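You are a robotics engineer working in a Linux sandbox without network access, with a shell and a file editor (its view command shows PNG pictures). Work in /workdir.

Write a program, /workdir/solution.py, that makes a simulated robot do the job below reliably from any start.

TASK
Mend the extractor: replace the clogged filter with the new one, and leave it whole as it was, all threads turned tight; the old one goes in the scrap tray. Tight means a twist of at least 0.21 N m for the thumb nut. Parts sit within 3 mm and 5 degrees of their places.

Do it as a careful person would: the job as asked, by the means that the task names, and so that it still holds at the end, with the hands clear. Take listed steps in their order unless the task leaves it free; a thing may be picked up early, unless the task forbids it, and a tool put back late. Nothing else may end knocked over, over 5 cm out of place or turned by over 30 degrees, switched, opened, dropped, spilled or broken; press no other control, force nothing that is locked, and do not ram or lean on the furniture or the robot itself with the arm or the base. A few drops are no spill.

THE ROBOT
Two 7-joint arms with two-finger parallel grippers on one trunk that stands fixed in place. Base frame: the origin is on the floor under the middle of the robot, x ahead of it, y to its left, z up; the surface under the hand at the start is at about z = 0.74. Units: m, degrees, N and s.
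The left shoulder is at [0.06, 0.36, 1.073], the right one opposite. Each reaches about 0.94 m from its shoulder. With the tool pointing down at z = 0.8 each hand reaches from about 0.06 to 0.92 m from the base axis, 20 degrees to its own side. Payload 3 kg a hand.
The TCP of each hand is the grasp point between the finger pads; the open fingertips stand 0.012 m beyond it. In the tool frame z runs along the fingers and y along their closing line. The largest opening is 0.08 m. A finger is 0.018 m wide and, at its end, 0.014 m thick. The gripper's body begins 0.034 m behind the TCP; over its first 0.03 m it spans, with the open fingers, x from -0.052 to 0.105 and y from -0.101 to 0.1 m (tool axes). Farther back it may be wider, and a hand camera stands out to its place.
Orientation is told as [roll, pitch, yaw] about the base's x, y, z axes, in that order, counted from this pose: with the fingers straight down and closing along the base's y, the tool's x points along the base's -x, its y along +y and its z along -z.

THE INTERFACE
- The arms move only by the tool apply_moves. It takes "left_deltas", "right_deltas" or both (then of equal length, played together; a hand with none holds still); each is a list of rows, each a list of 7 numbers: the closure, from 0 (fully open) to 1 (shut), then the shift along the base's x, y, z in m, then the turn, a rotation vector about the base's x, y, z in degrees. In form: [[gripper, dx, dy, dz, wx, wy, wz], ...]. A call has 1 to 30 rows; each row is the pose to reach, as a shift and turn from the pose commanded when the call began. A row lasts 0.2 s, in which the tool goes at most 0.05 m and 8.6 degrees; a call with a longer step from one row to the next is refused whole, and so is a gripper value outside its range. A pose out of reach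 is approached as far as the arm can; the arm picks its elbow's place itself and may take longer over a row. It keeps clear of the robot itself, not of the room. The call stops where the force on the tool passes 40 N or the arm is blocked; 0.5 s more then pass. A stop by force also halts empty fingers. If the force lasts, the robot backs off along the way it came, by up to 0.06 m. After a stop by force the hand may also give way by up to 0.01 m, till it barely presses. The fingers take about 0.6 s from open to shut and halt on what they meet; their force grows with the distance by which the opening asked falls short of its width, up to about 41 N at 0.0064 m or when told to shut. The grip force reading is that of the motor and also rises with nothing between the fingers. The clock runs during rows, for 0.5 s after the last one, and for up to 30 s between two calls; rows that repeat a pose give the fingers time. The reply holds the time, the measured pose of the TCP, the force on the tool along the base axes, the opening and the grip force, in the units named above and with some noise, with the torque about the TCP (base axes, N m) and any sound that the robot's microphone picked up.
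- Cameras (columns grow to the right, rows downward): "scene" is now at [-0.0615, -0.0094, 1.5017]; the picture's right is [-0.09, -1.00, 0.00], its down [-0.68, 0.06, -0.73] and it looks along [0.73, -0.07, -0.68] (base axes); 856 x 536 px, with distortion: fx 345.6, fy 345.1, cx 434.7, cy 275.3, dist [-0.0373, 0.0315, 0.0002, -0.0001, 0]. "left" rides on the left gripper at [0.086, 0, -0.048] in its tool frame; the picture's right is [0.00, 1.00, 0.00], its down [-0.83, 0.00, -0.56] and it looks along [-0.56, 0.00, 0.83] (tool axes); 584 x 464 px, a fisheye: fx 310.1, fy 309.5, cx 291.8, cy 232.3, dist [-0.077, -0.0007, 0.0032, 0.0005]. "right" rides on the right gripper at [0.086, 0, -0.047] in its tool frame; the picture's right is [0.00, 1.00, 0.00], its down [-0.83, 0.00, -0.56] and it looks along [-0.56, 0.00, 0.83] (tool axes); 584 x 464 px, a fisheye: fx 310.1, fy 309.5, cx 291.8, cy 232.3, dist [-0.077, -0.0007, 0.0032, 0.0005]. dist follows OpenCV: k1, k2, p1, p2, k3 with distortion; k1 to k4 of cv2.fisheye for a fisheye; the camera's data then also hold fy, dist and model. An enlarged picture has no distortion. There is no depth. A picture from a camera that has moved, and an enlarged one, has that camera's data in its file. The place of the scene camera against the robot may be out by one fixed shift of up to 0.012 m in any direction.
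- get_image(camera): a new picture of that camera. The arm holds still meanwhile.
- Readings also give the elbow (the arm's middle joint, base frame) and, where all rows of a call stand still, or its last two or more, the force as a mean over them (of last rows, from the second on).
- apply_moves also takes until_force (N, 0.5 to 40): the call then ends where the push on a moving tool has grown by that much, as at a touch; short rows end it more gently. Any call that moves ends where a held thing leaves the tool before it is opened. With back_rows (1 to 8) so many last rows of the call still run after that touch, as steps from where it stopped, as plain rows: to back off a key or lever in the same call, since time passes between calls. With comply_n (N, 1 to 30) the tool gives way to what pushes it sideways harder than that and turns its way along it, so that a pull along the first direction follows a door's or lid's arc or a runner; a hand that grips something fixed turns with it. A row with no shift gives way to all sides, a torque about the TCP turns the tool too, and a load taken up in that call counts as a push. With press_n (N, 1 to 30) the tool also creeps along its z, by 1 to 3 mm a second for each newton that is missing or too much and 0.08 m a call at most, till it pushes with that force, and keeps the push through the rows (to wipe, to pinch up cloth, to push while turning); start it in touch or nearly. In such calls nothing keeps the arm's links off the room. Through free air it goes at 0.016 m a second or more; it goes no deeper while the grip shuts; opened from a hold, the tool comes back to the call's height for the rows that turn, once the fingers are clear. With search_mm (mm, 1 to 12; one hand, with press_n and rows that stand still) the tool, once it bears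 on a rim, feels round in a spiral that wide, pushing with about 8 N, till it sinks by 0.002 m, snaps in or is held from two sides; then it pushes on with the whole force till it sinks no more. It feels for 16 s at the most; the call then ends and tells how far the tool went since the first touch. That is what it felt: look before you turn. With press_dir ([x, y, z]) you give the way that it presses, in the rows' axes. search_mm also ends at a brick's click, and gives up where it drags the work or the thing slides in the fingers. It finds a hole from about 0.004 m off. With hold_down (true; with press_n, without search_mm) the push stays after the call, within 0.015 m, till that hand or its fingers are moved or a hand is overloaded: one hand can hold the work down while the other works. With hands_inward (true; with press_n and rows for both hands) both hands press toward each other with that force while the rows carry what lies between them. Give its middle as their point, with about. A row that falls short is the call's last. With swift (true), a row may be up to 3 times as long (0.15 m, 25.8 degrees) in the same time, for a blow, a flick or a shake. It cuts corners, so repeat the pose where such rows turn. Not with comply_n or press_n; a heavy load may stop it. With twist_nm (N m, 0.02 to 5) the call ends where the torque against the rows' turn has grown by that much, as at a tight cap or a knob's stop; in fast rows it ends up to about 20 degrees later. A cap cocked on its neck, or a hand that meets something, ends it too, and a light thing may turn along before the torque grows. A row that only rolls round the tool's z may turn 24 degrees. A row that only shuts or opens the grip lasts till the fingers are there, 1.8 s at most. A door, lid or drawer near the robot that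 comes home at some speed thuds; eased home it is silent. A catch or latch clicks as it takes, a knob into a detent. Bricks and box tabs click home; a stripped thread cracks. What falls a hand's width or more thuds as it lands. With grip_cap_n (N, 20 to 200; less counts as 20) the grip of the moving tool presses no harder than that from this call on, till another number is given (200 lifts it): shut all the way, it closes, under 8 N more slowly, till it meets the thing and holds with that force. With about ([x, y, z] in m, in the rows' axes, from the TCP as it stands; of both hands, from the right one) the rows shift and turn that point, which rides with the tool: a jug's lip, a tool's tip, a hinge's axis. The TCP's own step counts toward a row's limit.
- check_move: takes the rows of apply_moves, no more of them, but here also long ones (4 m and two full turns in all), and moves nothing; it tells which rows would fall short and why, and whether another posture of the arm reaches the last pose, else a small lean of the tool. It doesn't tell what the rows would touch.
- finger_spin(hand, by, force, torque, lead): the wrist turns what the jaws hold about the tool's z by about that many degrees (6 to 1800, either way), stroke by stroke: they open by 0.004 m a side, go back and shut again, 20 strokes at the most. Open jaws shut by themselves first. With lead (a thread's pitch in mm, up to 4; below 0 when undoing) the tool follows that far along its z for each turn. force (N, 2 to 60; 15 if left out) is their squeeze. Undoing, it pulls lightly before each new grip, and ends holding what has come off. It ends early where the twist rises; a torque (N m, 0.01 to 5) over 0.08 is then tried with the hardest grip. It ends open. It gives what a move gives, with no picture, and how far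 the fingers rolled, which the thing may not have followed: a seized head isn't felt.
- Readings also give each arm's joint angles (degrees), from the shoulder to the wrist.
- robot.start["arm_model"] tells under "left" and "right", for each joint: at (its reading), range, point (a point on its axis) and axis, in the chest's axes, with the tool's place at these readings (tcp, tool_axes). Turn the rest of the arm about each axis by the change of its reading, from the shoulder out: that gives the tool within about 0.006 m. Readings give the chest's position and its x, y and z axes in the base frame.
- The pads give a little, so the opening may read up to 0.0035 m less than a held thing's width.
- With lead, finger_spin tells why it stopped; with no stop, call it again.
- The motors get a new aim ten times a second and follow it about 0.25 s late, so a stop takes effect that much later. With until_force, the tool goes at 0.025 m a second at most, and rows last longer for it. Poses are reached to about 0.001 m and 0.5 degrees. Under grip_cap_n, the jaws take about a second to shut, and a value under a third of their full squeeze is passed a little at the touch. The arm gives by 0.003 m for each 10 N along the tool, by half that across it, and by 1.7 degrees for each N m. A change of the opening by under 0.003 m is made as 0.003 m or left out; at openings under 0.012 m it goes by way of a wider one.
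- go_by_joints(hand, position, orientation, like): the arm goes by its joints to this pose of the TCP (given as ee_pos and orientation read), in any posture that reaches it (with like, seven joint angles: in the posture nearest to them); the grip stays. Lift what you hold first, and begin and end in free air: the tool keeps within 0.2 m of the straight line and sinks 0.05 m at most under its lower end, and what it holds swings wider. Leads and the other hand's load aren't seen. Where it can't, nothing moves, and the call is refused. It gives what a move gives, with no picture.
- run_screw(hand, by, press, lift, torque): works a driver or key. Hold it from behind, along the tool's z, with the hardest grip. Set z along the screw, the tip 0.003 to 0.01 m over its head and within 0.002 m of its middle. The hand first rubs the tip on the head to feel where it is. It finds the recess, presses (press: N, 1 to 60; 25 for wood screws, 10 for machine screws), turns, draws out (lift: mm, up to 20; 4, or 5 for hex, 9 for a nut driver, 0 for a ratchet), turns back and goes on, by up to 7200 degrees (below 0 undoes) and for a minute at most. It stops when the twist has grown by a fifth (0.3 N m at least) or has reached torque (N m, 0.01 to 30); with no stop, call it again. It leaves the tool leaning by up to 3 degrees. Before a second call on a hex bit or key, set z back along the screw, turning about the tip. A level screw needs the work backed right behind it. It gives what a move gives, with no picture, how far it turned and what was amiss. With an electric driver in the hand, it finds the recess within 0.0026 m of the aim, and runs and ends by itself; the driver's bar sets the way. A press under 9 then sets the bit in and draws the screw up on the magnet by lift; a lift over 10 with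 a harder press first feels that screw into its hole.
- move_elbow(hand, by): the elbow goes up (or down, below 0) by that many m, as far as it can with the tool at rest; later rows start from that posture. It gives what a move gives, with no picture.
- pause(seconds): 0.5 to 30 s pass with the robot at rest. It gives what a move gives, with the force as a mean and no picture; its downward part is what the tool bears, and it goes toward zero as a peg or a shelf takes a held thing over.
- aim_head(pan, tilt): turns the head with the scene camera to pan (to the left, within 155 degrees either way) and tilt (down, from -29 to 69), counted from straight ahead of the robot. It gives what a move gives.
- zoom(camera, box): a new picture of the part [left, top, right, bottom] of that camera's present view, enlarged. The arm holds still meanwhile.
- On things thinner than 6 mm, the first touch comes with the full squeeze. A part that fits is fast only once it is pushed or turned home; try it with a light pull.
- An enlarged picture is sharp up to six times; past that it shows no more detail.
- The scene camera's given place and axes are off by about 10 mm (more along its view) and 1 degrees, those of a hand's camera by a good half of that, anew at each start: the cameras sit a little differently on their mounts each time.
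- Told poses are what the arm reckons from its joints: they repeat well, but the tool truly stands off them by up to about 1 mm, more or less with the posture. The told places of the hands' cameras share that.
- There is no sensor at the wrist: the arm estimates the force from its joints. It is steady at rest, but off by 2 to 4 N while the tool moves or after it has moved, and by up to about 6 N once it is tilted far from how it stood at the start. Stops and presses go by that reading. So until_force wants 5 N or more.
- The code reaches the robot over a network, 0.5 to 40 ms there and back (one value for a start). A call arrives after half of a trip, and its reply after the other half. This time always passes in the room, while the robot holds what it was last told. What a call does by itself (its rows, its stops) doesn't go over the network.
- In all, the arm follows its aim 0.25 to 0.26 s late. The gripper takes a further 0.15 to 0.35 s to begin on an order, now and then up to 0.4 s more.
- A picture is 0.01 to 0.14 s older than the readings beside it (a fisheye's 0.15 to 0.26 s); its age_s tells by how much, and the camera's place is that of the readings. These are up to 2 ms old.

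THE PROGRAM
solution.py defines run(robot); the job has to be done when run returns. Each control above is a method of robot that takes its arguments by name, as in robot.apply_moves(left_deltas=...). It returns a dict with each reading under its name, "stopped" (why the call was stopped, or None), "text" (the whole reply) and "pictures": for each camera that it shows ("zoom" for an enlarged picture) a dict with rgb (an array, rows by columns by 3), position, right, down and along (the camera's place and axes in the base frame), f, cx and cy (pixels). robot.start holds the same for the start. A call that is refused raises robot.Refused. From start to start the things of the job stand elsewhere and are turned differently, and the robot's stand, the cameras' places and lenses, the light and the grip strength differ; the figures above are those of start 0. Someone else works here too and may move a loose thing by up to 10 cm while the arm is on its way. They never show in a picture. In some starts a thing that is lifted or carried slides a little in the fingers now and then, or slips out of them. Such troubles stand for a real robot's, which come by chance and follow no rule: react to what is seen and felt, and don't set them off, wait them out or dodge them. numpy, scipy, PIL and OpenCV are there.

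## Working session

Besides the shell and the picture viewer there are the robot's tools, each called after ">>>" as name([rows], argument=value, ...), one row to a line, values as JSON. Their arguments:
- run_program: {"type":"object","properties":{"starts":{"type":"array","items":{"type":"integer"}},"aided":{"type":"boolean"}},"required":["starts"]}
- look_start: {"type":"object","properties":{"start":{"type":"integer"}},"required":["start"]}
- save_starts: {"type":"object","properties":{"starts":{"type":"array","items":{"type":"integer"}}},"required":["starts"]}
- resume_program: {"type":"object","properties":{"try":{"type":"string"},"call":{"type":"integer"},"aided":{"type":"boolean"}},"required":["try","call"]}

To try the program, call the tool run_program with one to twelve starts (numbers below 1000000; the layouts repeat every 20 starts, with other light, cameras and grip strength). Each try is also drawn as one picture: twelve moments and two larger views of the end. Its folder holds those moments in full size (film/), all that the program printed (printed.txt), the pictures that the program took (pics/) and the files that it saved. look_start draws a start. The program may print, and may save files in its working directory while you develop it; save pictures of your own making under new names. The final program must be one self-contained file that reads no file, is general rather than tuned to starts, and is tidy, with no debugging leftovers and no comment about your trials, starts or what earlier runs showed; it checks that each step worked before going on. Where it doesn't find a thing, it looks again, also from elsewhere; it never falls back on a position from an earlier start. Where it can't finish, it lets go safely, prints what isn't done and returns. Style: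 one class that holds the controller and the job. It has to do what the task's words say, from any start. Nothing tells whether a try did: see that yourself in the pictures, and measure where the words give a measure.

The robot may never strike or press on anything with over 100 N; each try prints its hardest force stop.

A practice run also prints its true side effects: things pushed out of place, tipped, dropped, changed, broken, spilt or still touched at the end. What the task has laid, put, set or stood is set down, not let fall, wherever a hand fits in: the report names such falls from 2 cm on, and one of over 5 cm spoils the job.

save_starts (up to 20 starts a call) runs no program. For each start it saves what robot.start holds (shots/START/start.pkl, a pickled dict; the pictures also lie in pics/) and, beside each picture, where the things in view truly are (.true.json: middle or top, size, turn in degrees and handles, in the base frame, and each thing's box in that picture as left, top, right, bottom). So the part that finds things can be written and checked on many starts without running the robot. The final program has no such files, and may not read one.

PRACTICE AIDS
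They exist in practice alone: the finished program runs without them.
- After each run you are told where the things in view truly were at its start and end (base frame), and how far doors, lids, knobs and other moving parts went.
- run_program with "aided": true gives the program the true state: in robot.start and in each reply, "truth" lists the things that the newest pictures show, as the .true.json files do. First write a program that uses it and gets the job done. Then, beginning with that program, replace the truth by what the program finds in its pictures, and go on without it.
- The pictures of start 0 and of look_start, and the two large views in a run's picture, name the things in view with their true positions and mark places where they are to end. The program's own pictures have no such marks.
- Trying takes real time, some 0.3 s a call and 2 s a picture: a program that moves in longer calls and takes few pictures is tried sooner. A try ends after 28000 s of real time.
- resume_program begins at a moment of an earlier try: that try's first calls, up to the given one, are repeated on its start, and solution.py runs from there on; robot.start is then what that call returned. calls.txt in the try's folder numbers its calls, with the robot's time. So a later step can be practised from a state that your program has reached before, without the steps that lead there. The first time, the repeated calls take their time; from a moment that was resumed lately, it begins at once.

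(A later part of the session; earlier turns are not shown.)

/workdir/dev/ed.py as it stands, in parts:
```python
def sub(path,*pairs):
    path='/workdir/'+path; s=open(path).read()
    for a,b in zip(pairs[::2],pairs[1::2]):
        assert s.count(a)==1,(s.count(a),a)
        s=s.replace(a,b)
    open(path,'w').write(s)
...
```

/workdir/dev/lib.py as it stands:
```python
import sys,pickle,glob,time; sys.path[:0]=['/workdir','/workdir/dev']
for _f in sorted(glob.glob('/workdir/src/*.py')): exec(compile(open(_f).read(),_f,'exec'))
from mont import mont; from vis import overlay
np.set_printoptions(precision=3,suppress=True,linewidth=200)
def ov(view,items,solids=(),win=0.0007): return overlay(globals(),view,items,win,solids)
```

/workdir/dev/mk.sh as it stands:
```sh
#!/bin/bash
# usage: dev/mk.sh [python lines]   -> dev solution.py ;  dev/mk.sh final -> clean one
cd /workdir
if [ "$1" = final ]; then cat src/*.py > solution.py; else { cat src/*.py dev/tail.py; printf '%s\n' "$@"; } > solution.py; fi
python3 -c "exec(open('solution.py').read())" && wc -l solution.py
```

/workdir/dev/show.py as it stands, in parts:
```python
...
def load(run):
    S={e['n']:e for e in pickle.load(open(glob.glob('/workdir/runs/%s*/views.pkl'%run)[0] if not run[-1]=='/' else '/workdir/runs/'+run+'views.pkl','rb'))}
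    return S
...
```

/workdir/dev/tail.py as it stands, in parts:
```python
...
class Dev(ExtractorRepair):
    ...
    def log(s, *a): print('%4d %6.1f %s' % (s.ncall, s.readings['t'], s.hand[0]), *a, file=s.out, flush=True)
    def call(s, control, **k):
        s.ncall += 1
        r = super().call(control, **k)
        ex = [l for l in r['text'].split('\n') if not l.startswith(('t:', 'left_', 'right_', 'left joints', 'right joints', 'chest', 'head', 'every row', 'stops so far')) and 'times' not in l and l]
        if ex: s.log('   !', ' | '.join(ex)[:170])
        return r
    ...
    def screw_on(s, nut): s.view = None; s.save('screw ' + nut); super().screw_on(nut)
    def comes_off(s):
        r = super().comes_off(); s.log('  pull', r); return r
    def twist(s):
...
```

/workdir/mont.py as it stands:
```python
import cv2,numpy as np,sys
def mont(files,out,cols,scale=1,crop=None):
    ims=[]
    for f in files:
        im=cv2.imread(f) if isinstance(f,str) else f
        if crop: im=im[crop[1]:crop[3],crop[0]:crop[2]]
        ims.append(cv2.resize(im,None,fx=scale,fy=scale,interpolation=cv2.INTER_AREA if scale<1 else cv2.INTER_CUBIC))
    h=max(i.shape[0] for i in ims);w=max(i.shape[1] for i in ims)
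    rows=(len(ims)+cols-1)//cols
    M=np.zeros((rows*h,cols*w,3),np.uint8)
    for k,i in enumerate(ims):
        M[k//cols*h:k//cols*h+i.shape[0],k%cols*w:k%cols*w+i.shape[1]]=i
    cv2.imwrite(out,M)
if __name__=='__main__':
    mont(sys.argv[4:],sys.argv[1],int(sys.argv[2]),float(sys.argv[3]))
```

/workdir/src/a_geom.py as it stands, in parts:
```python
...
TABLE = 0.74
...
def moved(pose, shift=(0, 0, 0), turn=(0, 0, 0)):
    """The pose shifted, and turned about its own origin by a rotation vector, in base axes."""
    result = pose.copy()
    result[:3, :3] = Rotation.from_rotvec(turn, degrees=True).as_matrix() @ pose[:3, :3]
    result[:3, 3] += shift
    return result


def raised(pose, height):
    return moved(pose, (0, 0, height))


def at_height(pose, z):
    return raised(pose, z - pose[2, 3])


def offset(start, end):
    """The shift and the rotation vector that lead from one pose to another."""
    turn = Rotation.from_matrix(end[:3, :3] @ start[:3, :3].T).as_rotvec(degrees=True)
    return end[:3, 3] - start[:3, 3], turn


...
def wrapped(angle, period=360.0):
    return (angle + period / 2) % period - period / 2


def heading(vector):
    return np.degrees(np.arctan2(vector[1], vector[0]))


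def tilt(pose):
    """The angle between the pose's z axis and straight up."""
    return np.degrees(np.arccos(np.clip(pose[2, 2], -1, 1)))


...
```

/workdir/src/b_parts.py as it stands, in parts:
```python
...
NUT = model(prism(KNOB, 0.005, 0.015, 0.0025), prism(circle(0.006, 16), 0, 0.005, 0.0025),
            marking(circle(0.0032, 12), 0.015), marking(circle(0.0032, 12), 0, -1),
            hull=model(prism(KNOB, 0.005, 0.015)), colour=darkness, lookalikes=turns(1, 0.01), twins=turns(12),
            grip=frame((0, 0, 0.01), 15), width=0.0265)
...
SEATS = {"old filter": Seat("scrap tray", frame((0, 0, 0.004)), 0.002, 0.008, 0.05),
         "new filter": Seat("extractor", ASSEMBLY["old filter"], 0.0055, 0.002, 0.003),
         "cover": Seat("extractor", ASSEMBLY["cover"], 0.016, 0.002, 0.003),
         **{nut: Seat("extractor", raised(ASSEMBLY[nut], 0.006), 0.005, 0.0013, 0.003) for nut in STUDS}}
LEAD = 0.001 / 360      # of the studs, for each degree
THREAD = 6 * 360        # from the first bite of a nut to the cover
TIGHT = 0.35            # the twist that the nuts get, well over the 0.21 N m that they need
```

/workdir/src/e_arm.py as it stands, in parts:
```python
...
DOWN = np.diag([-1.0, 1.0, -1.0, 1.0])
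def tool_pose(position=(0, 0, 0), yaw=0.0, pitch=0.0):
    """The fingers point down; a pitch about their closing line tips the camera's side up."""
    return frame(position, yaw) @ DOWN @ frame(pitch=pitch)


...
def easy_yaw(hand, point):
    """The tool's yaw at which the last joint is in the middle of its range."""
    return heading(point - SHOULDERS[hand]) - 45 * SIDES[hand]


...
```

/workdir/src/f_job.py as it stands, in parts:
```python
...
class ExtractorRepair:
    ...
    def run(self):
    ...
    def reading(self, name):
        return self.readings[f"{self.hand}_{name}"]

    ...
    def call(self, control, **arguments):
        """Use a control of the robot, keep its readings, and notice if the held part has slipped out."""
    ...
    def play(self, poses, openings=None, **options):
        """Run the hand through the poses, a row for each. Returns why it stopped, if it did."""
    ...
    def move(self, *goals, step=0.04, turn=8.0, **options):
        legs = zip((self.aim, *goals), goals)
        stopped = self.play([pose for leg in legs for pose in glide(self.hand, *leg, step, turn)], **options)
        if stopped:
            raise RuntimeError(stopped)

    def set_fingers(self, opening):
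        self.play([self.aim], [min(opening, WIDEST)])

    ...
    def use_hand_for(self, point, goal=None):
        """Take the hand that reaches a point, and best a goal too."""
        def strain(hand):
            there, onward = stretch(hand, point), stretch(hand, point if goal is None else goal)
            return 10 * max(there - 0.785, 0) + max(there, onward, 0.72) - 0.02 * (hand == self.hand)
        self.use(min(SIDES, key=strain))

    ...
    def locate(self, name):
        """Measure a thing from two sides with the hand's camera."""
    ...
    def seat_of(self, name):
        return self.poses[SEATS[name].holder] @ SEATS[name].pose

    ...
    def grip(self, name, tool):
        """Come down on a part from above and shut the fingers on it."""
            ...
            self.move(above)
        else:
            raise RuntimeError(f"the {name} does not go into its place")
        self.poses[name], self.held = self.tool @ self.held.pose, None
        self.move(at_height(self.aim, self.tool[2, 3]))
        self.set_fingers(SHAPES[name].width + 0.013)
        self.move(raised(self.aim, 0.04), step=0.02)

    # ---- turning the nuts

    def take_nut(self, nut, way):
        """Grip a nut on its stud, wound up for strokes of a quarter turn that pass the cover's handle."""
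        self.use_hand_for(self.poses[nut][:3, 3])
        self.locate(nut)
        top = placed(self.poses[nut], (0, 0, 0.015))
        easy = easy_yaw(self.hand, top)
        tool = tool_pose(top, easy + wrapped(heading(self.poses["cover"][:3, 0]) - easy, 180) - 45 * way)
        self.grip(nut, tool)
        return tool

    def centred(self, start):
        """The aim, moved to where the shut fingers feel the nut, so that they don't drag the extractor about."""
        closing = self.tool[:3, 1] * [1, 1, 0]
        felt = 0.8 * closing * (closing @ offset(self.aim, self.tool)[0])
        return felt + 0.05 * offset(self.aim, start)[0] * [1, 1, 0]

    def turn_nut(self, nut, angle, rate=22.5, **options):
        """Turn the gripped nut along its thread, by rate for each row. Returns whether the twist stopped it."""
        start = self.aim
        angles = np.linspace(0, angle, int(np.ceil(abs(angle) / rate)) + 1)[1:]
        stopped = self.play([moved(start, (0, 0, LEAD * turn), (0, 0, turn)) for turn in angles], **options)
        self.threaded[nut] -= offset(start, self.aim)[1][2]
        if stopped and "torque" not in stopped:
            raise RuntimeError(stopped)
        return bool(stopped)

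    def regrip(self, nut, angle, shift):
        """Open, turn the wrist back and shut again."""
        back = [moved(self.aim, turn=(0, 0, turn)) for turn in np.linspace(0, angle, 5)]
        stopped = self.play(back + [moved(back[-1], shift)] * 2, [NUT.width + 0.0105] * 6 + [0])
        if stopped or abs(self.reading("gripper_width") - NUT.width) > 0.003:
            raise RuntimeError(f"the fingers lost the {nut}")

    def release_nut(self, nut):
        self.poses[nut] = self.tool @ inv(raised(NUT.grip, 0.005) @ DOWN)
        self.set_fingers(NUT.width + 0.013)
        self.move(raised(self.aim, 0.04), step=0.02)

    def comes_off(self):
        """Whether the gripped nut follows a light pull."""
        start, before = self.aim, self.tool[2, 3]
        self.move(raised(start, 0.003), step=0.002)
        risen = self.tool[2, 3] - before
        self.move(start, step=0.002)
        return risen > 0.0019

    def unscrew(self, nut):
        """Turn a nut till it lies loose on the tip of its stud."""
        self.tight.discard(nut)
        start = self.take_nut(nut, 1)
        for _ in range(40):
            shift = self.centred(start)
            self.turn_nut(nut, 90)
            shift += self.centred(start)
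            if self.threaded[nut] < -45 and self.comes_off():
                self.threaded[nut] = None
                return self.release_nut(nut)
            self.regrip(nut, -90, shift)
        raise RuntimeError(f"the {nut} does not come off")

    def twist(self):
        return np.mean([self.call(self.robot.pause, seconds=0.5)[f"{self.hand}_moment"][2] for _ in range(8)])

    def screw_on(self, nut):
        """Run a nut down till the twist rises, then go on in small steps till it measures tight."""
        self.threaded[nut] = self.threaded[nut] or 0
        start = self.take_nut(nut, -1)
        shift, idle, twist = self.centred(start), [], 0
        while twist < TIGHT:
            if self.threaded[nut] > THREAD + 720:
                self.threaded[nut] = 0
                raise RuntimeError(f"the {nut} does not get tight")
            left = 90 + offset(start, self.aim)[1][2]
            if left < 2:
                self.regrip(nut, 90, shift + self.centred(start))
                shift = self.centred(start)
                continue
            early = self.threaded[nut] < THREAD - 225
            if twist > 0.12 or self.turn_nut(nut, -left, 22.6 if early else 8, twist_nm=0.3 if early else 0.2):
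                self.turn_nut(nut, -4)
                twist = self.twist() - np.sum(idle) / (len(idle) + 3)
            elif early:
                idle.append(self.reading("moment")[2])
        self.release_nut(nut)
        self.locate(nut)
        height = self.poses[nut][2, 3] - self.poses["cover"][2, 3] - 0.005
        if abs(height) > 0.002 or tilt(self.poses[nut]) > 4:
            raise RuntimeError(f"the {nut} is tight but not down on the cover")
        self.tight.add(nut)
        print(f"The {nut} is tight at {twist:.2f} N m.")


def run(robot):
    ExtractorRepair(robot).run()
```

View /workdir/runs/016_start0/film.png

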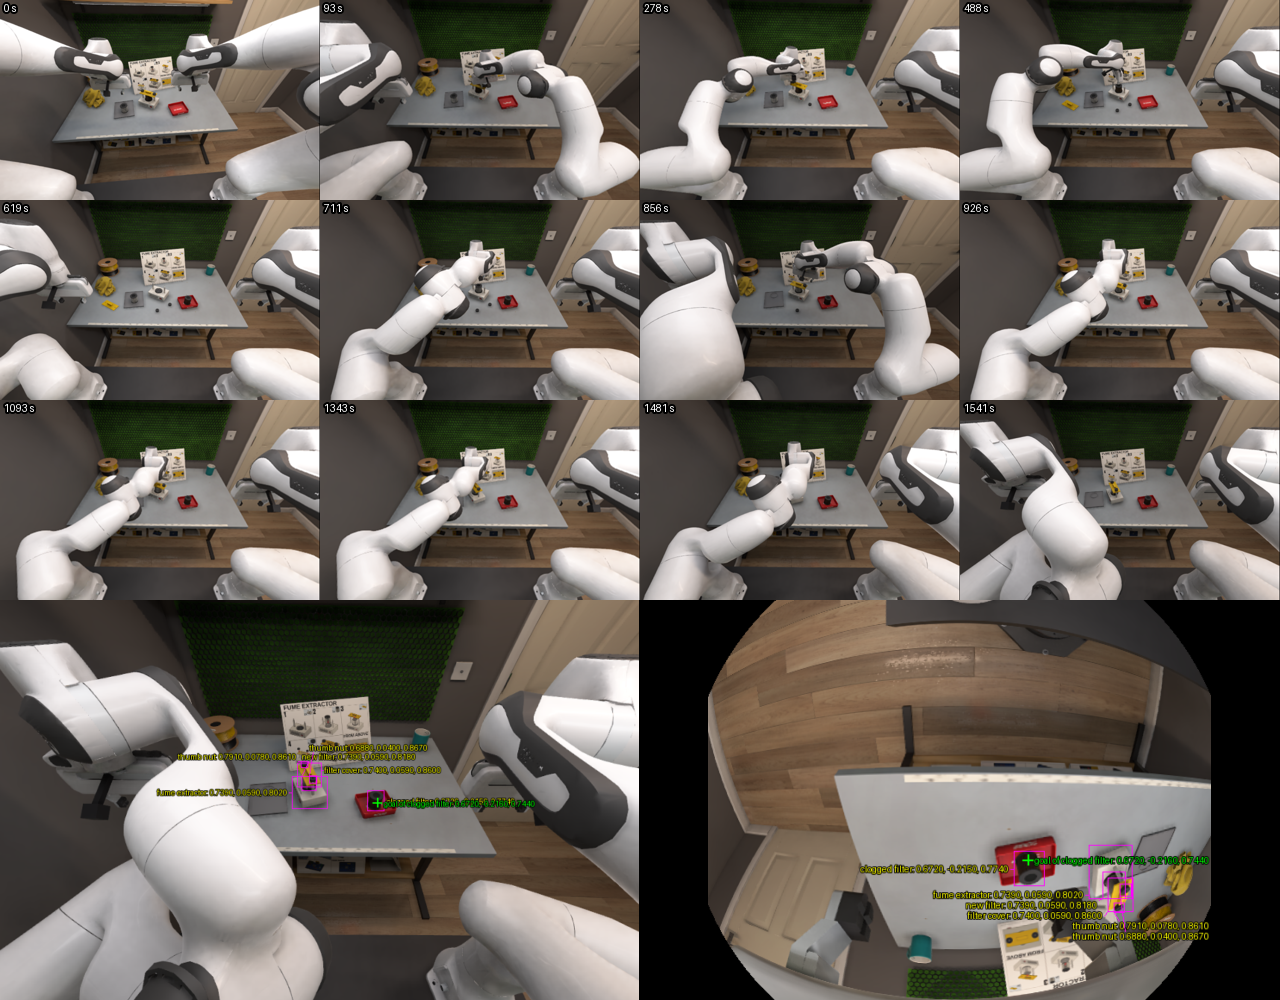

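```bash
cd /workdir && sed -n 380,386p runs/016_start0/calls.txt | cut -c1-400; python3 - <<'E'
import pickle,glob,sys
sys.path.insert(0,'dev')
from lib import *
for r in ('016_start0','016_start4','016_start11','016_start13'):
  print(r)
  for f in sorted(glob.glob(f'runs/{r}/state*.pkl'), key=lambda s:int(s.split('state')[1][:-4]))[:13]:
    d=pickle.load(open(f,'rb'))['readings']
    print(f.split('state')[1][:-4], d['left_ee_pos'], d['left_orientation'][2], d['left_joint angles'], d['left_elbow'],'|', d['right_joint angles'], d['right_elbow'])
E
```

```text
380 519.5 s apply_moves
381 520.6 s apply_moves
382 521.9 s apply_moves
383 524.6 s apply_moves
384 525.4 s apply_moves
385 526.1 s apply_moves
386 527.9 s apply_moves
016_start0
46 [0.3, 0.3799, 1.1196] -0.3 [-16.3, -62.5, 8.5, 159.2, 7.6, 82.9, -13.6] [-0.1691, 0.28, 1.291] | [10.9, 48.4, 26.5, 71.1, -21.6, 65.3, -74.8] [0.333, -0.27, 1.2278]
118 [0.3001, 0.3798, 1.1196] -0.3 [-16.2, -62.4, 8.4, 159.2, 7.5, 82.9, -13.6] [-0.169, 0.281, 1.292] | [9.3, 51.4, 26.2, 68.4, -22.6, 64.9, -70.9] [0.3429, -0.2769, 1.2133]
169 [0.3, 0.3799, 1.1196] -0.3 [-16.2, -62.4, 8.4, 159.2, 7.5, 82.9, -13.5] [-0.169, 0.2809, 1.2919] | [18.0, 25.5, 9.0, 105.4, -4.9, 49.2, 47.6] [0.2552, -0.283, 1.3229]
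239 [0.7931, 0.0725, 0.9135] -73.0 [2.0, 64.3, 41.1, 50.8, -37.5, 75.5, -39.3] [0.3701, 0.2949, 1.1541] | [4.7, -62.2, -7.0, 159.1, -6.2, 82.9, 2.6] [-0.18, -0.3899, 1.293]
289 [0.5713, 0.0361, 0.9302] 12.7 [-3.4, 24.4, 38.0, 113.6, -19.8, 48.6, 58.1] [0.2522, 0.321, 1.3342] | [4.7, -62.2, -6.9, 159.1, -6.1, 82.9, 2.6] [-0.18, -0.3899, 1.293]
341 [0.6254, 0.4145, 0.9304] 50.5 [-39.5, 16.9, 34.7, 122.4, -13.4, 44.4, 54.2] [0.2111, 0.4239, 1.356] | [4.7, -62.2, -6.9, 159.1, -6.1, 82.9, 2.5] [-0.18, -0.3889, 1.293]
402 [0.3367, 0.3106, 1.0857] -14.8 [-133.0, 60.2, 150.2, 158.6, -27.2, 79.2, 21.7] [-0.0731, 0.563, 1.292] | [4.6, -62.1, -6.9, 159.1, -6.1, 82.8, 2.5] [-0.1791, -0.389, 1.2931]
466 [0.2999, 0.3798, 1.1196] 0.1 [-140.6, 72.4, 150.7, 157.2, -28.0, 92.6, 28.6] [-0.1299, 0.5691, 1.237] | [6.6, 21.6, 7.2, 111.2, -3.6, 47.5, 47.7] [0.25, -0.3279, 1.3369]
565 [0.7368, 0.0379, 0.9306] 19.5 [-121.1, -60.1, 123.9, 69.2, 48.4, 74.0, 24.6] [0.2719, 0.1409, 1.191] | [1.2, -61.7, -4.5, 159.1, -3.8, 82.8, -0.4] [-0.1791, -0.371, 1.2949]
627 [0.7382, 0.0386, 0.9302] 19.7 [-118.3, -65.4, 115.2, 68.4, 57.5, 78.1, 22.1] [0.269, 0.129, 1.173] | [1.2, -61.7, -4.5, 159.1, -3.8, 82.7, -0.5] [-0.1791, -0.371, 1.2949]
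695 [0.2998, 0.3803, 1.1199] -0.1 [-47.6, -71.9, 28.8, 157.3, 27.1, 91.9, -37.0] [-0.0979, 0.128, 1.2403] | [17.1, 45.9, 13.2, 71.6, -10.4, 63.6, 49.9] [0.3251, -0.259, 1.235]
760 [0.7573, 0.0862, 0.9297] 23.9 [-120.5, -69.0, 109.5, 68.3, 63.2, 81.1, 21.0] [0.282, 0.1369, 1.1601] | [-1.7, -61.6, -2.1, 159.2, -2.0, 82.5, -2.3] [-0.179, -0.3558, 1.2959]
1198 [0.7593, 0.0887, 0.9303] 23.9 [-119.5, -73.8, 102.8, 67.3, 69.8, 84.8, 19.8] [0.2819, 0.1312, 1.144] | [-1.7, -61.6, -2.1, 159.2, -2.0, 82.5, -2.3] [-0.179, -0.3558, 1.2959]
016_start4
46 [0.5985, -0.0016, 0.9301] -119.0 [4.9, 30.5, 32.6, 103.0, -20.4, 52.5, -72.4] [0.2749, 0.2967, 1.3101] | [-19.6, -63.0, 10.8, 159.0, 9.8, 83.5, -15.8] [-0.1649, -0.2632, 1.2889]
120 [0.653, -0.0409, 0.9133] 6.4 [29.5, 39.2, 5.8, 84.9, -4.5, 56.2, 43.0] [0.2849, 0.2229, 1.2659] | [-19.5, -62.9, 10.7, 159.0, 9.7, 83.5, -15.7] [-0.1651, -0.2642, 1.2891]
167 [0.6349, 0.3996, 0.9299] 48.7 [-4.7, 15.3, 0.8, 120.8, -0.4, 44.0, 45.1] [0.2219, 0.372, 1.3562] | [-19.5, -62.9, 10.7, 159.0, 9.7, 83.5, -15.7] [-0.1651, -0.2642, 1.2891]
240 [0.5639, 0.0256, 0.9132] 6.4 [22.5, 21.4, 11.6, 115.0, -6.2, 44.1, 44.1] [0.23, 0.272, 1.3381] | [-19.4, -62.9, 10.6, 159.0, 9.6, 83.4, -15.6] [-0.166, -0.265, 1.289]
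288 [0.5212, 0.1552, 0.9298] 21.2 [4.3, 5.2, 19.6, 135.5, -3.1, 39.8, 47.4] [0.1639, 0.3239, 1.381] | [-19.3, -62.9, 10.6, 159.0, 9.6, 83.4, -15.6] [-0.166, -0.265, 1.289]
334 [0.6111, 0.5269, 0.93] 62.0 [-28.7, 15.5, 12.1, 120.9, -4.4, 44.0, 48.1] [0.2099, 0.423, 1.356] | [-19.3, -62.8, 10.6, 159.0, 9.6, 83.4, -15.6] [-0.1649, -0.2649, 1.2891]
397 [0.2998, 0.3805, 1.1199] 0.1 [-13.3, -62.1, 6.3, 159.2, 5.4, 82.7, -10.9] [-0.1721, 0.296, 1.2931] | [-18.9, 37.8, 36.9, 93.7, -25.9, 57.0, 59.9] [0.3091, -0.3931, 1.2821]
457 [0.5994, -0.002, 0.9298] 10.9 [6.3, 30.1, 30.9, 103.0, -18.6, 52.0, 56.3] [0.2739, 0.294, 1.3111] | [-25.9, -64.1, 15.4, 158.7, 13.8, 84.6, -20.3] [-0.155, -0.231, 1.2831]
533 [0.6, -0.0013, 0.9308] 10.9 [6.2, 29.8, 31.0, 103.4, -18.9, 51.6, 56.4] [0.2731, 0.294, 1.312] | [-26.6, -64.2, 15.9, 158.7, 14.3, 84.8, -20.9] [-0.153, -0.228, 1.282]
597 [0.645, -0.0328, 0.93] 10.9 [22.3, 36.5, 14.4, 88.0, -10.0, 56.6, 50.4] [0.2861, 0.245, 1.2788] | [-26.5, -64.2, 15.8, 158.7, 14.2, 84.8, -20.8] [-0.154, -0.2281, 1.2819]
654 [0.5554, 0.0311, 0.9297] 11.3 [28.7, 18.0, 5.1, 116.8, -2.2, 45.2, 46.4] [0.2109, 0.269, 1.348] | [-26.5, -64.2, 15.8, 158.7, 14.2, 84.7, -20.7] [-0.154, -0.2291, 1.2821]
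917 [0.5547, 0.033, 0.9297] -78.4 [16.4, 18.5, 17.8, 117.1, -8.6, 45.5, -39.0] [0.2209, 0.2861, 1.3479] | [-26.3, -64.2, 15.7, 158.7, 14.1, 84.7, -20.6] [-0.154, -0.2291, 1.2821]
931 [0.6201, -0.0666, 0.9299] 9.5 [35.6, 35.6, 2.1, 88.3, -1.5, 56.0, 47.7] [0.2621, 0.211, 1.282] | [-26.3, -64.1, 15.7, 158.7, 14.0, 84.7, -20.6] [-0.154, -0.2291, 1.2821]
016_start11
45 [0.7742, 0.1306, 0.9306] -103.0 [1.2, 48.3, 25.0, 70.6, -20.5, 65.8, -75.7] [0.3451, 0.319, 1.227] | [-4.2, -61.8, -0.5, 159.4, -0.2, 82.2, -4.4] [-0.179, -0.3429, 1.2949]
121 [0.7867, 0.068, 0.9134] -42.7 [18.5, 56.1, 6.1, 55.0, -5.3, 69.3, -18.9] [0.349, 0.2539, 1.181] | [-4.2, -61.8, -0.5, 159.4, -0.3, 82.2, -4.4] [-0.179, -0.3429, 1.2949]
165 [0.6371, 0.0249, 0.9304] 14.6 [30.2, 29.1, -0.1, 98.9, 0.2, 51.9, 44.6] [0.255, 0.246, 1.309] | [-4.2, -61.8, -0.5, 159.4, -0.3, 82.2, -4.4] [-0.179, -0.3429, 1.2949]
239 [0.779, 0.1797, 0.9124] -43.1 [8.5, 44.4, 7.6, 76.2, -5.8, 59.5, -26.2] [0.335, 0.3079, 1.2422] | [-4.2, -61.8, -0.6, 159.4, -0.3, 82.2, -4.4] [-0.179, -0.3429, 1.2949]
293 [0.6007, 0.168, 0.9293] 25.5 [15.6, 15.0, 4.0, 121.3, -1.4, 44.0, 46.0] [0.214, 0.311, 1.3569] | [-4.2, -61.8, -0.6, 159.4, -0.3, 82.2, -4.4] [-0.179, -0.3429, 1.2949]
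345 [0.5571, -0.0494, 0.9301] 5.7 [29.8, 25.8, 10.7, 104.9, -6.2, 49.9, 49.1] [0.235, 0.2421, 1.3218] | [-4.1, -61.8, -0.6, 159.4, -0.3, 82.2, -4.4] [-0.179, -0.3429, 1.2949]
449 [0.2997, 0.3796, 1.1204] -0.2 [-12.6, -61.9, 6.0, 159.0, 5.0, 82.9, -10.6] [-0.1729, 0.299, 1.294] | [0.8, 36.9, 22.1, 89.2, -15.2, 57.1, 53.5] [0.31, -0.3251, 1.2799]
522 [0.7743, 0.1291, 0.9301] 26.9 [7.9, 46.4, 14.8, 71.0, -12.0, 64.2, 50.4] [0.338, 0.3, 1.233] | [-10.0, -62.2, 4.0, 159.5, 3.3, 82.3, -8.6] [-0.177, -0.313, 1.2928]
596 [0.7736, 0.1281, 0.9304] 26.9 [8.6, 46.0, 13.7, 71.5, -10.7, 63.7, 50.0] [0.337, 0.298, 1.235] | [-10.0, -62.3, 3.9, 159.5, 3.3, 82.3, -8.6] [-0.177, -0.313, 1.2928]
647 [0.7568, 0.0834, 0.9304] 23.2 [12.2, 45.9, 13.8, 71.7, -10.8, 63.5, 49.9] [0.3318, 0.281, 1.2349] | [-9.9, -62.3, 3.9, 159.5, 3.3, 82.3, -8.6] [-0.177, -0.313, 1.2928]
706 [0.7702, 0.183, 0.9302] 31.1 [10.6, 41.2, 4.5, 78.7, -3.0, 60.3, 46.5] [0.324, 0.304, 1.2569] | [-9.9, -62.2, 3.9, 159.5, 3.3, 82.3, -8.5] [-0.177, -0.313, 1.2928]
955 [0.765, 0.1847, 0.9301] 30.8 [11.8, 39.9, 2.9, 81.0, -1.9, 59.0, 45.7] [0.3188, 0.302, 1.263] | [-9.8, -62.2, 3.8, 159.5, 3.2, 82.3, -8.5] [-0.177, -0.313, 1.2928]
1076 [0.7786, 0.1816, 0.9304] -39.1 [4.0, 43.3, 13.8, 76.4, -10.6, 60.8, -19.9] [0.333, 0.321, 1.248] | [-9.8, -62.2, 3.8, 159.5, 3.2, 82.3, -8.5] [-0.177, -0.313, 1.2928]
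016_start13
45 [0.2996, 0.3801, 1.1201] -0.2 [-17.8, -62.8, 9.5, 159.2, 8.5, 83.2, -14.6] [-0.1681, 0.273, 1.29] | [15.8, 9.6, 27.7, 130.4, -6.6, 41.4, -80.5] [0.1696, -0.289, 1.372]
118 [0.2997, 0.3801, 1.12] -0.2 [-17.7, -62.8, 9.4, 159.2, 8.5, 83.2, -14.5] [-0.1681, 0.273, 1.29] | [4.2, 12.3, 45.2, 133.3, -14.4, 38.8, -136.9] [0.18, -0.2928, 1.3689]
169 [0.2996, 0.3801, 1.1201] -0.2 [-17.7, -62.8, 9.4, 159.2, 8.4, 83.2, -14.5] [-0.1681, 0.273, 1.29] | [-23.3, -19.3, 56.1, 154.6, 25.8, 39.0, 26.3] [0.031, -0.273, 1.3861]
243 [0.2997, 0.38, 1.1201] -0.2 [-17.6, -62.8, 9.3, 159.2, 8.4, 83.2, -14.4] [-0.1679, 0.2741, 1.2899] | [-31.6, 53.6, 78.5, 118.9, -60.8, 64.4, -120.1] [0.3269, -0.4298, 1.247]
293 [0.2996, 0.3801, 1.1201] -0.2 [-17.5, -62.8, 9.3, 159.2, 8.3, 83.1, -14.4] [-0.1679, 0.2741, 1.2899] | [-43.6, 8.9, 72.3, 138.4, -13.4, 39.3, 54.6] [0.168, -0.354, 1.381]
344 [0.2997, 0.3801, 1.12] -0.2 [-17.5, -62.8, 9.3, 159.2, 8.3, 83.1, -14.4] [-0.168, 0.274, 1.2899] | [-79.0, -23.8, 76.1, 148.4, 34.8, 43.2, 19.9] [0.118, -0.2371, 1.3699]
410 [0.2997, 0.3801, 1.12] -0.2 [-17.5, -62.8, 9.3, 159.2, 8.3, 83.1, -14.3] [-0.1688, 0.2739, 1.29] | [-90.6, -42.2, 103.7, 121.9, 50.5, 58.2, 11.5] [0.1422, -0.134, 1.2939]
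478 [0.4431, 0.019, 0.9299] 2.9 [15.7, 6.9, 25.9, 133.8, -4.8, 40.5, 48.0] [0.158, 0.2949, 1.3781] | [-40.8, -68.7, 24.9, 157.8, 23.0, 89.0, -31.4] [-0.1201, -0.159, 1.257]
590 [0.2998, 0.3797, 1.1198] 0.3 [1.5, -61.8, -4.6, 159.1, -4.0, 82.6, 0.2] [-0.179, 0.3731, 1.295] | [-82.2, -14.3, 125.8, 130.4, 16.9, 42.5, -56.9] [0.109, -0.2269, 1.3669]
655 [0.2999, 0.38, 1.1198] 0.3 [1.5, -61.8, -4.6, 159.1, -4.0, 82.6, 0.1] [-0.179, 0.3731, 1.295] | [-50.4, -34.1, 98.0, 132.5, 45.0, 52.2, 13.4] [0.004, -0.1639, 1.3281]
716 [0.2999, 0.3799, 1.1198] 0.3 [1.5, -61.8, -4.6, 159.1, -4.0, 82.6, 0.1] [-0.179, 0.3731, 1.295] | [-72.2, -37.5, 106.6, 122.3, 45.6, 55.4, 14.8] [0.0709, -0.135, 1.3091]
1130 [0.3001, 0.3801, 1.1197] 0.3 [1.5, -61.8, -4.6, 159.1, -4.0, 82.6, 0.1] [-0.179, 0.3731, 1.295] | [-92.8, -19.5, 130.4, 123.5, 20.7, 46.6, -182.5] [0.1299, -0.2071, 1.3531]
1143 [0.2999, 0.3801, 1.1197] 0.3 [1.4, -61.8, -4.6, 159.1, -4.0, 82.6, 0.1] [-0.179, 0.3731, 1.295] | [-84.4, -16.3, 125.2, 129.0, 19.8, 43.0, -179.2] [0.1139, -0.2202, 1.363]
```

```bash
cd /workdir && grep -v "recog\|inhand\|confirm\|twist\|torque\|grasps" runs/016_start13/trace.txt | cut -c1-150 | sed -n 8,90p
```

```text
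  45   53.0 r   spot scrap tray #6 [599.1 -180.4 738.0 y65.2 t0.0] [['0.71/223', '0.71/223']]
  45   53.0 r   spot new filter #7 [510.6 309.0 744.8 y-75.3 t0.0] [['0.84/225', '0.83/225']]
  45   53.0 r == unscrew first nut
  52   60.8 r   located first nut err [ 0.2 -0.2 -0. ] true yaw -28.0 tilt 0
 116  186.2 r   pull True
 118  188.3 r == bring first nut False
 126  197.9 r   located first nut err [ 0.6 -0.9  0.4] true yaw 63.0 tilt 0
 127  197.9 r   plan pitch 0 q 0 from [393.6 35.1 874.9 y137.4 t0.0] to [415.0 -160.0 755.0 y120.0 t0.0] table 0.2s
 158  231.7 r   lower -0.1 xy [0.5 0.3] F [-0.5, -0.9, 6.3]
 169  243.4 r   located first nut err [0.2 0.2 0.4] true yaw 46.0 tilt 0
 169  243.4 r == unscrew second nut
 176  250.8 r   located second nut err [ 0.6 -0.5 -0.3] true yaw -22.0 tilt 0
 241  374.8 r   pull True
 243  377.0 r == bring second nut False
 251  386.9 r   located second nut err [ 0.8 -0.6 -0.1] true yaw 63.0 tilt 0
 252  386.9 r   plan pitch 0 q 0 from [502.8 -5.6 874.4 y137.9 t0.0] to [495.0 -115.0 755.0 y120.0 t0.0] table 0.3s
 282  420.6 r   lower 0.4 xy [0.5 0.4] F [-1.6, -1.5, 5.1]
 293  432.5 r   located second nut err [ 0.3 -0.4  0.3] true yaw 45.0 tilt 0
 293  432.5 r == bring cover False
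 300  439.8 r   located cover err [ 0.5 -0.1 -0.5] true yaw -18.0 tilt 0
 301  439.8 r   plan pitch 0 q 0 from [451.5 11.9 867.5 y-18.7 t0.0] to [495.0 -405.0 759.5 y0.0 t0.0] table 0.3s
 333  475.9 r   lower -0.5 xy [ 0.2 -0.4] F [-1.0, -0.7, 6.4]
 344  487.6 r   located cover err [ 0.6  0.3 -0.7] true yaw 0.0 tilt 0
 344  487.6 r == bring old filter True
 352  497.2 r   located old filter err [ 0.5  0.  -1. ] true yaw -19.0 tilt 0
 359  504.8 r   located scrap tray err [ 0.3 -0.3  1. ] true yaw -117.0 tilt 0
 360  504.8 r   plan pitch 0 q 0 from [450.5 12.0 835.0 y95.0 t0.0] to [596.3 -181.3 792.7 y93.0 t0.0] direct 0.1s
 399  547.6 r   lower -2.0 xy [0.1 0.3] F [-2.4, -2.3, 6.6]
 410  558.5 r   located old filter err [-0.5 -0.6 -1.2] true yaw -21.0 tilt 0
 410  558.5 r == bring new filter True
 418  569.4 l   located new filter err [ 0.1  0.7 -0.7] true yaw -91.0 tilt 0
 425  577.4 l   located extractor err [ 0.1 -0.8 -0.2] true yaw -18.0 tilt 0
 426  577.4 l   plan pitch 0 q 0 from [515.1 312.7 792.3 y-73.6 t0.0] to [450.1 11.2 836.1 y-76.4 t0.0] direct 0.1s
 467  619.5 l   lower -1.5 xy [0.5 0.5] F [-0.8, 0.7, 3.7]
 478  630.1 l   located new filter err [ 0.7  1.2 -0.8] true yaw -94.0 tilt 0
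 478  630.1 l == bring cover True
 486  641.0 r   located cover err [ 0.4  0.3 -0.4] true yaw 0.0 tilt 0
 493  649.6 r   located extractor err [ 0.1 -0.6 -0.4] true yaw -18.0 tilt 0
 494  649.6 r   plan pitch 0 q 0 from [495.4 -404.7 758.6 y-0.1 t0.0] to [450.1 11.4 867.4 y-18.7 t0.0] direct 0.0s
 498  656.2 r SETBACK RuntimeError: the cover has moved
 508  668.9 r   located cover err [ -0.2  -0.2 -18.8] true yaw 0.0 tilt 0
 515  678.1 r   located extractor err [-0.  -0.7 -0. ] true yaw -18.0 tilt 0
 515  678.1 r SETBACK RuntimeError: the hand cannot get at the part
 525  689.7 r   located cover err [ 0.2  0.  -0.8] true yaw 0.0 tilt 0
 532  698.5 r   located extractor err [ 0.1 -0.7 -0.3] true yaw -18.0 tilt 0
 533  698.5 r   plan pitch 0 q 0 from [456.2 -464.0 758.2 y0.1 t0.0] to [450.1 11.3 867.5 y-18.7 t0.0] direct 0.0s
 579  745.0 r   lower -1.2 xy [ 0.3 -0.1] F [-1.3, -1.3, 6.1]
 590  755.3 r   located cover err [-0.  -0.3 -0.9] true yaw -18.0 tilt 0
 590  755.3 r == bring first nut True
 597  762.7 r   located first nut err [-0.3 -0.2  0.5] true yaw 46.0 tilt 0
 605  771.1 r   located extractor err [ 0.  -0.9 -0.4] true yaw -18.0 tilt 0
 606  771.1 r   plan pitch 0 q 0 from [414.7 -159.2 755.0 y120.2 t0.0] to [397.9 28.7 873.8 y146.4 t0.0] direct 0.1s
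 644  807.9 r   lower -0.4 xy [-0.3 -0.2] F [-5.3, -1.6, 4.1]
 655  819.0 r   located first nut err [ 0.5 -0.1 -0.2] true yaw 71.0 tilt 0
 655  819.0 r == bring second nut True
 663  827.5 r   located second nut err [ 0.5 -0.  -0.1] true yaw 45.0 tilt 0
 671  835.7 r   located extractor err [ 0.6 -0.7 -0.8] true yaw -18.0 tilt 0
 672  835.7 r   plan pitch 0 q 0 from [495.5 -114.0 754.4 y91.5 t0.0] to [501.8 -6.1 873.5 y116.5 t0.0] direct 0.1s
 705  869.9 r   lower 0.2 xy [-0.5  0.1] F [-1.2, -2.4, 2.9]
 716  880.6 r   located second nut err [ 0.2 -0.3 -0.4] true yaw 71.0 tilt 0
 716  880.6 r == screw second nut
 723  887.2 r   located second nut err [ 0.1 -0.1 -0.3] true yaw 71.0 tilt 0
1128 1351.1 r SETBACK RuntimeError: the fingers lost the second nut
1130 1353.1 r == screw second nut
1137 1362.6 r   located second nut err [ 5.  -0.8 -2.6] true yaw -73.0 tilt 0
1141 1373.3 r    ! stopped in row 5 (right hand): the force on the tool changed by as much as was asked; the commanded pose now lies on the row's line
1141 1373.3 r SETBACK RuntimeError: stopped in row 5 (right hand): the force on the tool changed by as much as was asked; the commanded pose now lies 
1143 1375.1 r == screw second nut
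1150 1384.6 r   located second nut err [ 1.  -0.7 -0.4] true yaw -73.0 tilt 0
1414 1652.1 r SETBACK RuntimeError: the fingers lost the second nut
1416 1654.3 r SETBACK RuntimeError: the fingers lost the second nut
1418 1656.5 r == screw second nut
1425 1666.0 r   located second nut err [ 3.3  0.5 -0.1] true yaw -80.0 tilt 0
1428 1674.5 r SETBACK RuntimeError: the second nut has moved
1430 1676.3 r == screw second nut
1437 1685.7 r   located second nut err [ 0.8  0.1 -0.2] true yaw -80.0 tilt 0
1618 1869.0 r SETBACK RuntimeError: the fingers lost the second nut
1620 1871.0 r == screw second nut
1627 1880.3 r   located second nut err [  1.4 -13.6  11.3] true yaw -130.0 tilt 0
1631 1889.2 r SETBACK RuntimeError: the second nut has moved
1633 1891.1 r SETBACK RuntimeError: the second nut has moved
1635 1892.9 r == screw second nut
1654 1917.2 r   located second nut err [ 0.4  0.1 -0.3] true yaw -71.0 tilt 0
```

```bash
cd /workdir && grep  "lower\|SETB\|== \|plan" runs/016_start11/trace.txt | cut -c1-130 | head -48; echo; grep -h "confirm" runs/016_start*/trace.txt | awk '{$1="";$2="";print}' | sort -k3,4 | cut -c1-70 | grep -v nut | column -c 200
```

```text
  45   54.9 l == unscrew first nut
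 121  197.5 l == bring first nut False
 130  205.3 l   plan pitch 0 q 0 from [788.2 67.4 874.5 y-68.3 t0.0] to [645.0 20.0 755.0 y-60.0 t0.0] table 0.2s
 154  232.3 l   lower -0.5 xy [ 0.6 -0.2] F [-0.8, 0.2, 4.1]
 165  243.2 l == unscrew second nut
 239  376.7 l == bring second nut False
 248  384.5 l   plan pitch 0 q 0 from [780.5 180.8 874.5 y-71.8 t0.0] to [610.0 165.0 755.0 y-60.0 t0.0] table 0.4s
 282  419.9 l   lower -0.2 xy [0.1 0.2] F [-0.8, 1.0, 3.2]
 293  430.6 l == bring cover False
 302  439.1 l   plan pitch 0 q 0 from [784.3 126.5 867.7 y-85.0 t0.0] to [565.0 -55.0 759.5 y-90.0 t0.0] table 0.2s
 334  471.6 l   lower -0.5 xy [ 0.6 -0.8] F [0.8, -1.5, 3.0]
 345  482.7 l == bring old filter True
 354  491.7 l   plan pitch 0 q 0 from [785.4 126.2 835.3 y-56.6 t0.0] to [575.0 85.0 788.0 y-60.0 t0.0] table 0.3s
 387  524.8 l   lower -0.1 xy [ 0.4 -0.9] F [0.8, -0.3, 5.4]
 407  549.2 r   plan pitch 0 q 0 from [574.5 83.1 787.0 y87.2 t0.0] to [730.7 -131.9 792.4 y82.9 t0.0] direct 0.1s
 438  583.2 r   lower -0.9 xy [0.4 0.2] F [-1.0, 2.4, 4.6]
 449  594.1 r == bring new filter True
 467  616.0 l   plan pitch 0 q 0 from [644.5 335.8 791.7 y-48.6 t0.0] to [784.7 125.8 836.3 y-55.0 t0.0] direct 0.1s
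 511  661.6 l   lower -1.6 xy [-0.1 -0.3] F [0.8, -2.6, 5.7]
 522  672.4 l == bring cover True
 537  688.4 l   plan pitch 0 q 0 from [566.3 -56.5 758.4 y-89.5 t0.0] to [784.8 125.5 868.0 y-85.1 t0.0] direct 0.0s
 585  735.2 l   lower -1.4 xy [ 0.5 -0.6] F [1.5, 0.6, 3.7]
 596  745.5 l == bring first nut True
 611  760.5 l   plan pitch 0 q 0 from [645.9 20.8 754.9 y-60.2 t0.0] to [789.4 70.9 873.6 y-69.9 t0.0] direct 0.1s
 636  787.8 l   lower 0.7 xy [-0.6 -0.6] F [2.0, -3.0, 3.4]
 647  797.9 l == bring second nut True
 664  814.8 l   plan pitch 0 q 0 from [610.5 165.9 754.9 y-60.4 t0.0] to [779.8 180.4 872.8 y-69.8 t0.0] direct 0.1s
 695  846.2 l   lower 1.7 xy [-0.3  0. ] F [1.0, -0.4, 4.4]
 706  856.4 l == screw second nut
 953 1169.0 l SETBACK RuntimeError: the second nut is tight but not down on the cover
 955 1170.7 l == screw second nut
1074 1290.9 l SETBACK RuntimeError: the fingers lost the second nut
1076 1293.8 l == screw second nut
1088 1308.3 l SETBACK RuntimeError: stopped in row 5 (left hand): the force on the tool changed by as much as was asked; the comma
1090 1310.4 l SETBACK RuntimeError: stopped in row 5 (left hand): the force on the tool changed by as much as was asked; the comma
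1092 1312.0 l == screw second nut
1104 1326.1 l SETBACK RuntimeError: stopped in row 5 (left hand): the force on the tool changed by as much as was asked; the comma
1106 1328.0 l == screw second nut
1308 1527.8 l SETBACK RuntimeError: the second nut is tight but not down on the cover
1310 1529.4 l == screw second nut
1668 1880.9 l SETBACK RuntimeError: stopped in row 1 (left hand): the held thing left the tool; the commanded pose is now the meas
1670 1882.9 l SETBACK RuntimeError: stopped in row 1 (left hand): the held thing left the tool; the commanded pose is now the meas
1672 1884.7 l == screw second nut
1684 1900.4 l SETBACK RuntimeError: stopped in row 5 (left hand): the force on the tool changed by as much as was asked; the comma
1686 1902.2 l == screw second nut
1698 1916.3 l SETBACK RuntimeError: stopped in row 5 (left hand): the force on the tool changed by as much as was asked; the comma
1700 1918.3 l == screw second nut
1711 1931.6 l SETBACK RuntimeError: stopped in row 5 (left hand): the force on the tool changed by as much as was asked; the comma
bash: column: command not found
```

```bash
cd /workdir && cat dev/ed.py && python3 - <<'E'
import sys; sys.path.insert(0,'dev')
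from ed import *
p='src/f_job.py'
s=open(p).read()
i=s.index('    # ---- turning the nuts'); j=s.index('def run(robot):')
s=s[:i]+'''    # ---- turning the nuts

    def on_thread(self, nut, tool, turn=0.0):
        """The hand's pose after a turn of the nut, at the height to which the thread then takes it."""
        sunk = LEAD * np.clip(self.threaded[nut] - turn, 0, THREAD)
        return at_height(moved(tool, turn=(0, 0, turn)), TABLE + SEATS[nut].pose[2, 3] + NUT.size[2] - sunk)

    def take_nut(self, nut, way):
        """Grip a nut on its stud, wound up for strokes of a quarter turn that pass the cover's handle."""
        self.use_hand_for(self.poses[nut][:3, 3])
        self.locate("extractor")
        self.locate(nut)
        place = self.poses[nut][:3, 3]
        if norm((place - self.seat_of(nut)[:3, 3])[:2]) > 0.005 or tilt(self.poses[nut]) > 10:
            self.threaded[nut] = None
            self.seated.discard(nut)
            raise RuntimeError(f"the {nut} is not on its stud")
        easy = easy_yaw(self.hand, place)
        yaw = easy + wrapped(heading(self.poses["extractor"][:3, 0]) - easy, 180) - 45 * way
        tool = self.on_thread(nut, tool_pose(place, yaw))
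        self.grip(nut, tool)
        return tool

    def centred(self, start):
        """A shift toward where the shut fingers feel the nut, so that they don't drag the extractor about."""
        closing = self.tool[:3, 1] * [1, 1, 0]
        felt = 0.8 * closing * (closing @ offset(self.aim, self.tool)[0])
        return felt + 0.05 * offset(self.aim, start)[0] * [1, 1, 0]

    def turn_nut(self, nut, angle, rate=22.5, **options):
        """Turn the gripped nut, by rate for each row, and tell whether its twist stopped that.

        The hand bears down meanwhile, or the light extractor would turn along.
        """
        start = self.aim
        angles = np.linspace(0, angle, int(np.ceil(abs(angle) / rate)) + 1)
        stopped = self.play([raised(self.on_thread(nut, start, turn), -BEARING) for turn in angles], **options)
        self.threaded[nut] -= offset(start, self.aim)[1][2]
        if stopped and "torque" not in stopped:
            raise RuntimeError(stopped)
        return bool(stopped)

    def regrip(self, nut, angle, shift):
        """Ease off, open, turn the wrist back and shut again."""
        back = [moved(self.on_thread(nut, self.aim), turn=(0, 0, turn)) for turn in (0, *np.linspace(0, angle, 5))]
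        stopped = self.play(back + [moved(back[-1], shift)] * 2, [0] + [NUT.width + 0.0105] * 6 + [0])
        if stopped or abs(self.reading("gripper_width") - NUT.width) > 0.003:
            raise RuntimeError(f"the fingers lost the {nut}")

    def release_nut(self, nut):
        self.move(self.on_thread(nut, self.tool))
        self.poses[nut] = self.aim @ inv(raised(NUT.grip, 0.005) @ DOWN)
        self.set_fingers(NUT.width + 0.013)
        self.move(raised(self.aim, 0.04), step=0.02)

    def comes_off(self, nut):
        """Whether the gripped nut follows a light pull."""
        self.move(self.on_thread(nut, self.aim))
        start, before = self.aim, self.tool[2, 3]
        self.move(raised(start, 0.003), step=0.002)
        risen = self.tool[2, 3] - before
        self.move(start, step=0.002)
        return risen > 0.0019

    def unscrew(self, nut):
        """Turn a nut till it lies loose on the tip of its stud."""
        self.tight.discard(nut)
        start = self.take_nut(nut, 1)
        for _ in range(40):
            shift = self.centred(start)
            self.turn_nut(nut, 90)
            shift += self.centred(start)
            if self.threaded[nut] < -45 and self.comes_off(nut):
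                self.release_nut(nut)
                self.threaded[nut] = None
                return
            self.regrip(nut, -90, shift)
        raise RuntimeError(f"the {nut} does not come off")

    def twist(self):
        return np.mean([self.call(self.robot.pause, seconds=0.5)[f"{self.hand}_moment"][2] for _ in range(8)])

    def screw_on(self, nut):
        """Run a nut down till the twist rises, then go on in small steps till it measures tight."""
        self.threaded[nut] = self.threaded[nut] or 0
        start = self.take_nut(nut, -1)
        shift, idle, twist = self.centred(start), [], 0
        while twist < TIGHT:
            if self.threaded[nut] > THREAD + 720:
                self.threaded[nut] = 0
                raise RuntimeError(f"the {nut} does not get tight")
            left = 90 + offset(start, self.aim)[1][2]
            if left < 2:
                self.regrip(nut, 90, shift + self.centred(start))
                shift = self.centred(start)
                continue
            early = self.threaded[nut] < THREAD - 225
            if twist > 0.12 or self.turn_nut(nut, -left, 22.6 if early else 8, twist_nm=0.3 if early else 0.2):
                self.turn_nut(nut, -4)
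                twist = self.twist() - np.sum(idle) / (len(idle) + 3)
            elif early:
                idle.append(self.reading("moment")[2])
        self.release_nut(nut)
        self.locate(nut)
        height = self.poses[nut][2, 3] - self.poses["cover"][2, 3] - 0.005
        if abs(height) > 0.002 or tilt(self.poses[nut]) > 4:
            raise RuntimeError(f"the {nut} is tight but not down on the cover")
        self.tight.add(nut)
        print(f"The {nut} is tight at {twist:.2f} N m.")


'''+s[j:]
open(p,'w').write(s)
sub('src/b_parts.py','TIGHT = 0.35 ','BEARING = 0.003         # so far below a nut the hand aims, to press on it with about 10 N\nTIGHT = 0.35 ')
sub('dev/tail.py',"    def comes_off(s):\n        r = super().comes_off(); s.log('  pull', r); return r","""    def comes_off(s, nut):
        r = super().comes_off(nut); s.log('  pull', r); return r
    def turn_nut(s, nut, angle, *a, **k):
        r = super().turn_nut(nut, angle, *a, **k); s.log('  turn %.0f' % angle, round(s.threaded[nut] - THREAD), 'lag', offset(s.on_thread(nut, s.aim), s.tool)[0] * 1000, '%.1f' % offset(s.aim, s.tool)[1][2], s.tool[:2, 3] * 1000, 'F', s.reading('wrist_force'), 'Mz', s.reading('moment')[2], 'w', s.reading('gripper_width')); return r""")
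sub('dev/tail.py',"'stops so far'))","'stops so far', 'hardest'))")
E
dev/mk.sh "RESUME='/workdir/runs/016_start4/state654.pkl'" "def MAIN(d):
    d.screw_on('second nut'); d.screw_on('first nut')
    nut='first nut'
    d.take_nut(nut,-1)
    global BEARING
    BEARING=0.007
    for i in range(14):
        d.turn_nut(nut,-6); d.twist()
    d.release_nut(nut); d.locate('extractor')"
```

```text
def sub(path,*pairs):
    path='/workdir/'+path; s=open(path).read()
    for a,b in zip(pairs[::2],pairs[1::2]):
        assert s.count(a)==1,(s.count(a),a)
        s=s.replace(a,b)
    open(path,'w').write(s)
def between(path,a,b,new):
    path='/workdir/'+path; s=open(path).read(); i=s.index(a); j=s.index(b,i+1); open(path,'w').write(s[:i]+new+s[j:])
1349 solution.py
```

>>> resume_program(try="016_start4", call=654, aided=true)

```text
start 4: the program crashed; ended at 1253 s after 354 calls; force stops 0; side effects: none; picture: runs/017_start4/film.png
truly, at the start (base frame, m): fume extractor middle [0.607, -0.007, 0.802], turned -39.0 degrees; new filter middle [0.674, 0.2, 0.775], turned 41.0 degrees; filter cover middle [0.607, -0.007, 0.86], turned -39.0 degrees; thumb nut middle [0.564, 0.027, 0.861], turned -39.0 degrees; thumb nut middle [0.65, -0.042, 0.861], turned -39.0 degrees; clogged filter middle [0.607, -0.007, 0.818], turned -39.0 degrees; scrap tray inside top [0.738, -0.221, 0.744], turned -91.0 degrees; spares tray middle [0.689, 0.216, 0.744], turned -72.0 degrees; scrap tray middle [0.738, -0.221, 0.755], turned -91.0 degrees
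truly, at the end (base frame, m): fume extractor middle [0.589, -0.023, 0.802], turned -62.0 degrees; new filter middle [0.589, -0.024, 0.818], turned 22.0 degrees; filter cover middle [0.588, -0.023, 0.86], turned -62.0 degrees; thumb nut middle [0.563, 0.025, 0.861], turned -28.0 degrees; thumb nut middle [0.615, -0.072, 0.867], turned 28.0 degrees; clogged filter middle [0.738, -0.221, 0.774], turned -30.0 degrees; scrap tray inside top [0.738, -0.221, 0.744], turned -91.0 degrees; spares tray middle [0.689, 0.216, 0.744], turned -72.0 degrees; scrap tray middle [0.738, -0.221, 0.755], turned -91.0 degrees
Traceback (most recent call last):
  File "solution.py", line 1335, in run
    try: MAIN(d)
         ~~~~^^^
  File "solution.py", line 1342, in MAIN
    d.screw_on('second nut'); d.screw_on('first nut')
    ~~~~~~~~~~^^^^^^^^^^^^^^
  File "solution.py", line 1305, in screw_on
    def screw_on(s, nut): s.view = None; s.save('screw ' + nut); super().screw_on(nut)
                                                                 ~~~~~~~~~~~~~~~~^^^^^
  File "solution.py", line 1223, in screw_on
    raise RuntimeError(f"the {nut} is tight but not down on the cover")
RuntimeError: the second nut is tight but not down on the cover
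```

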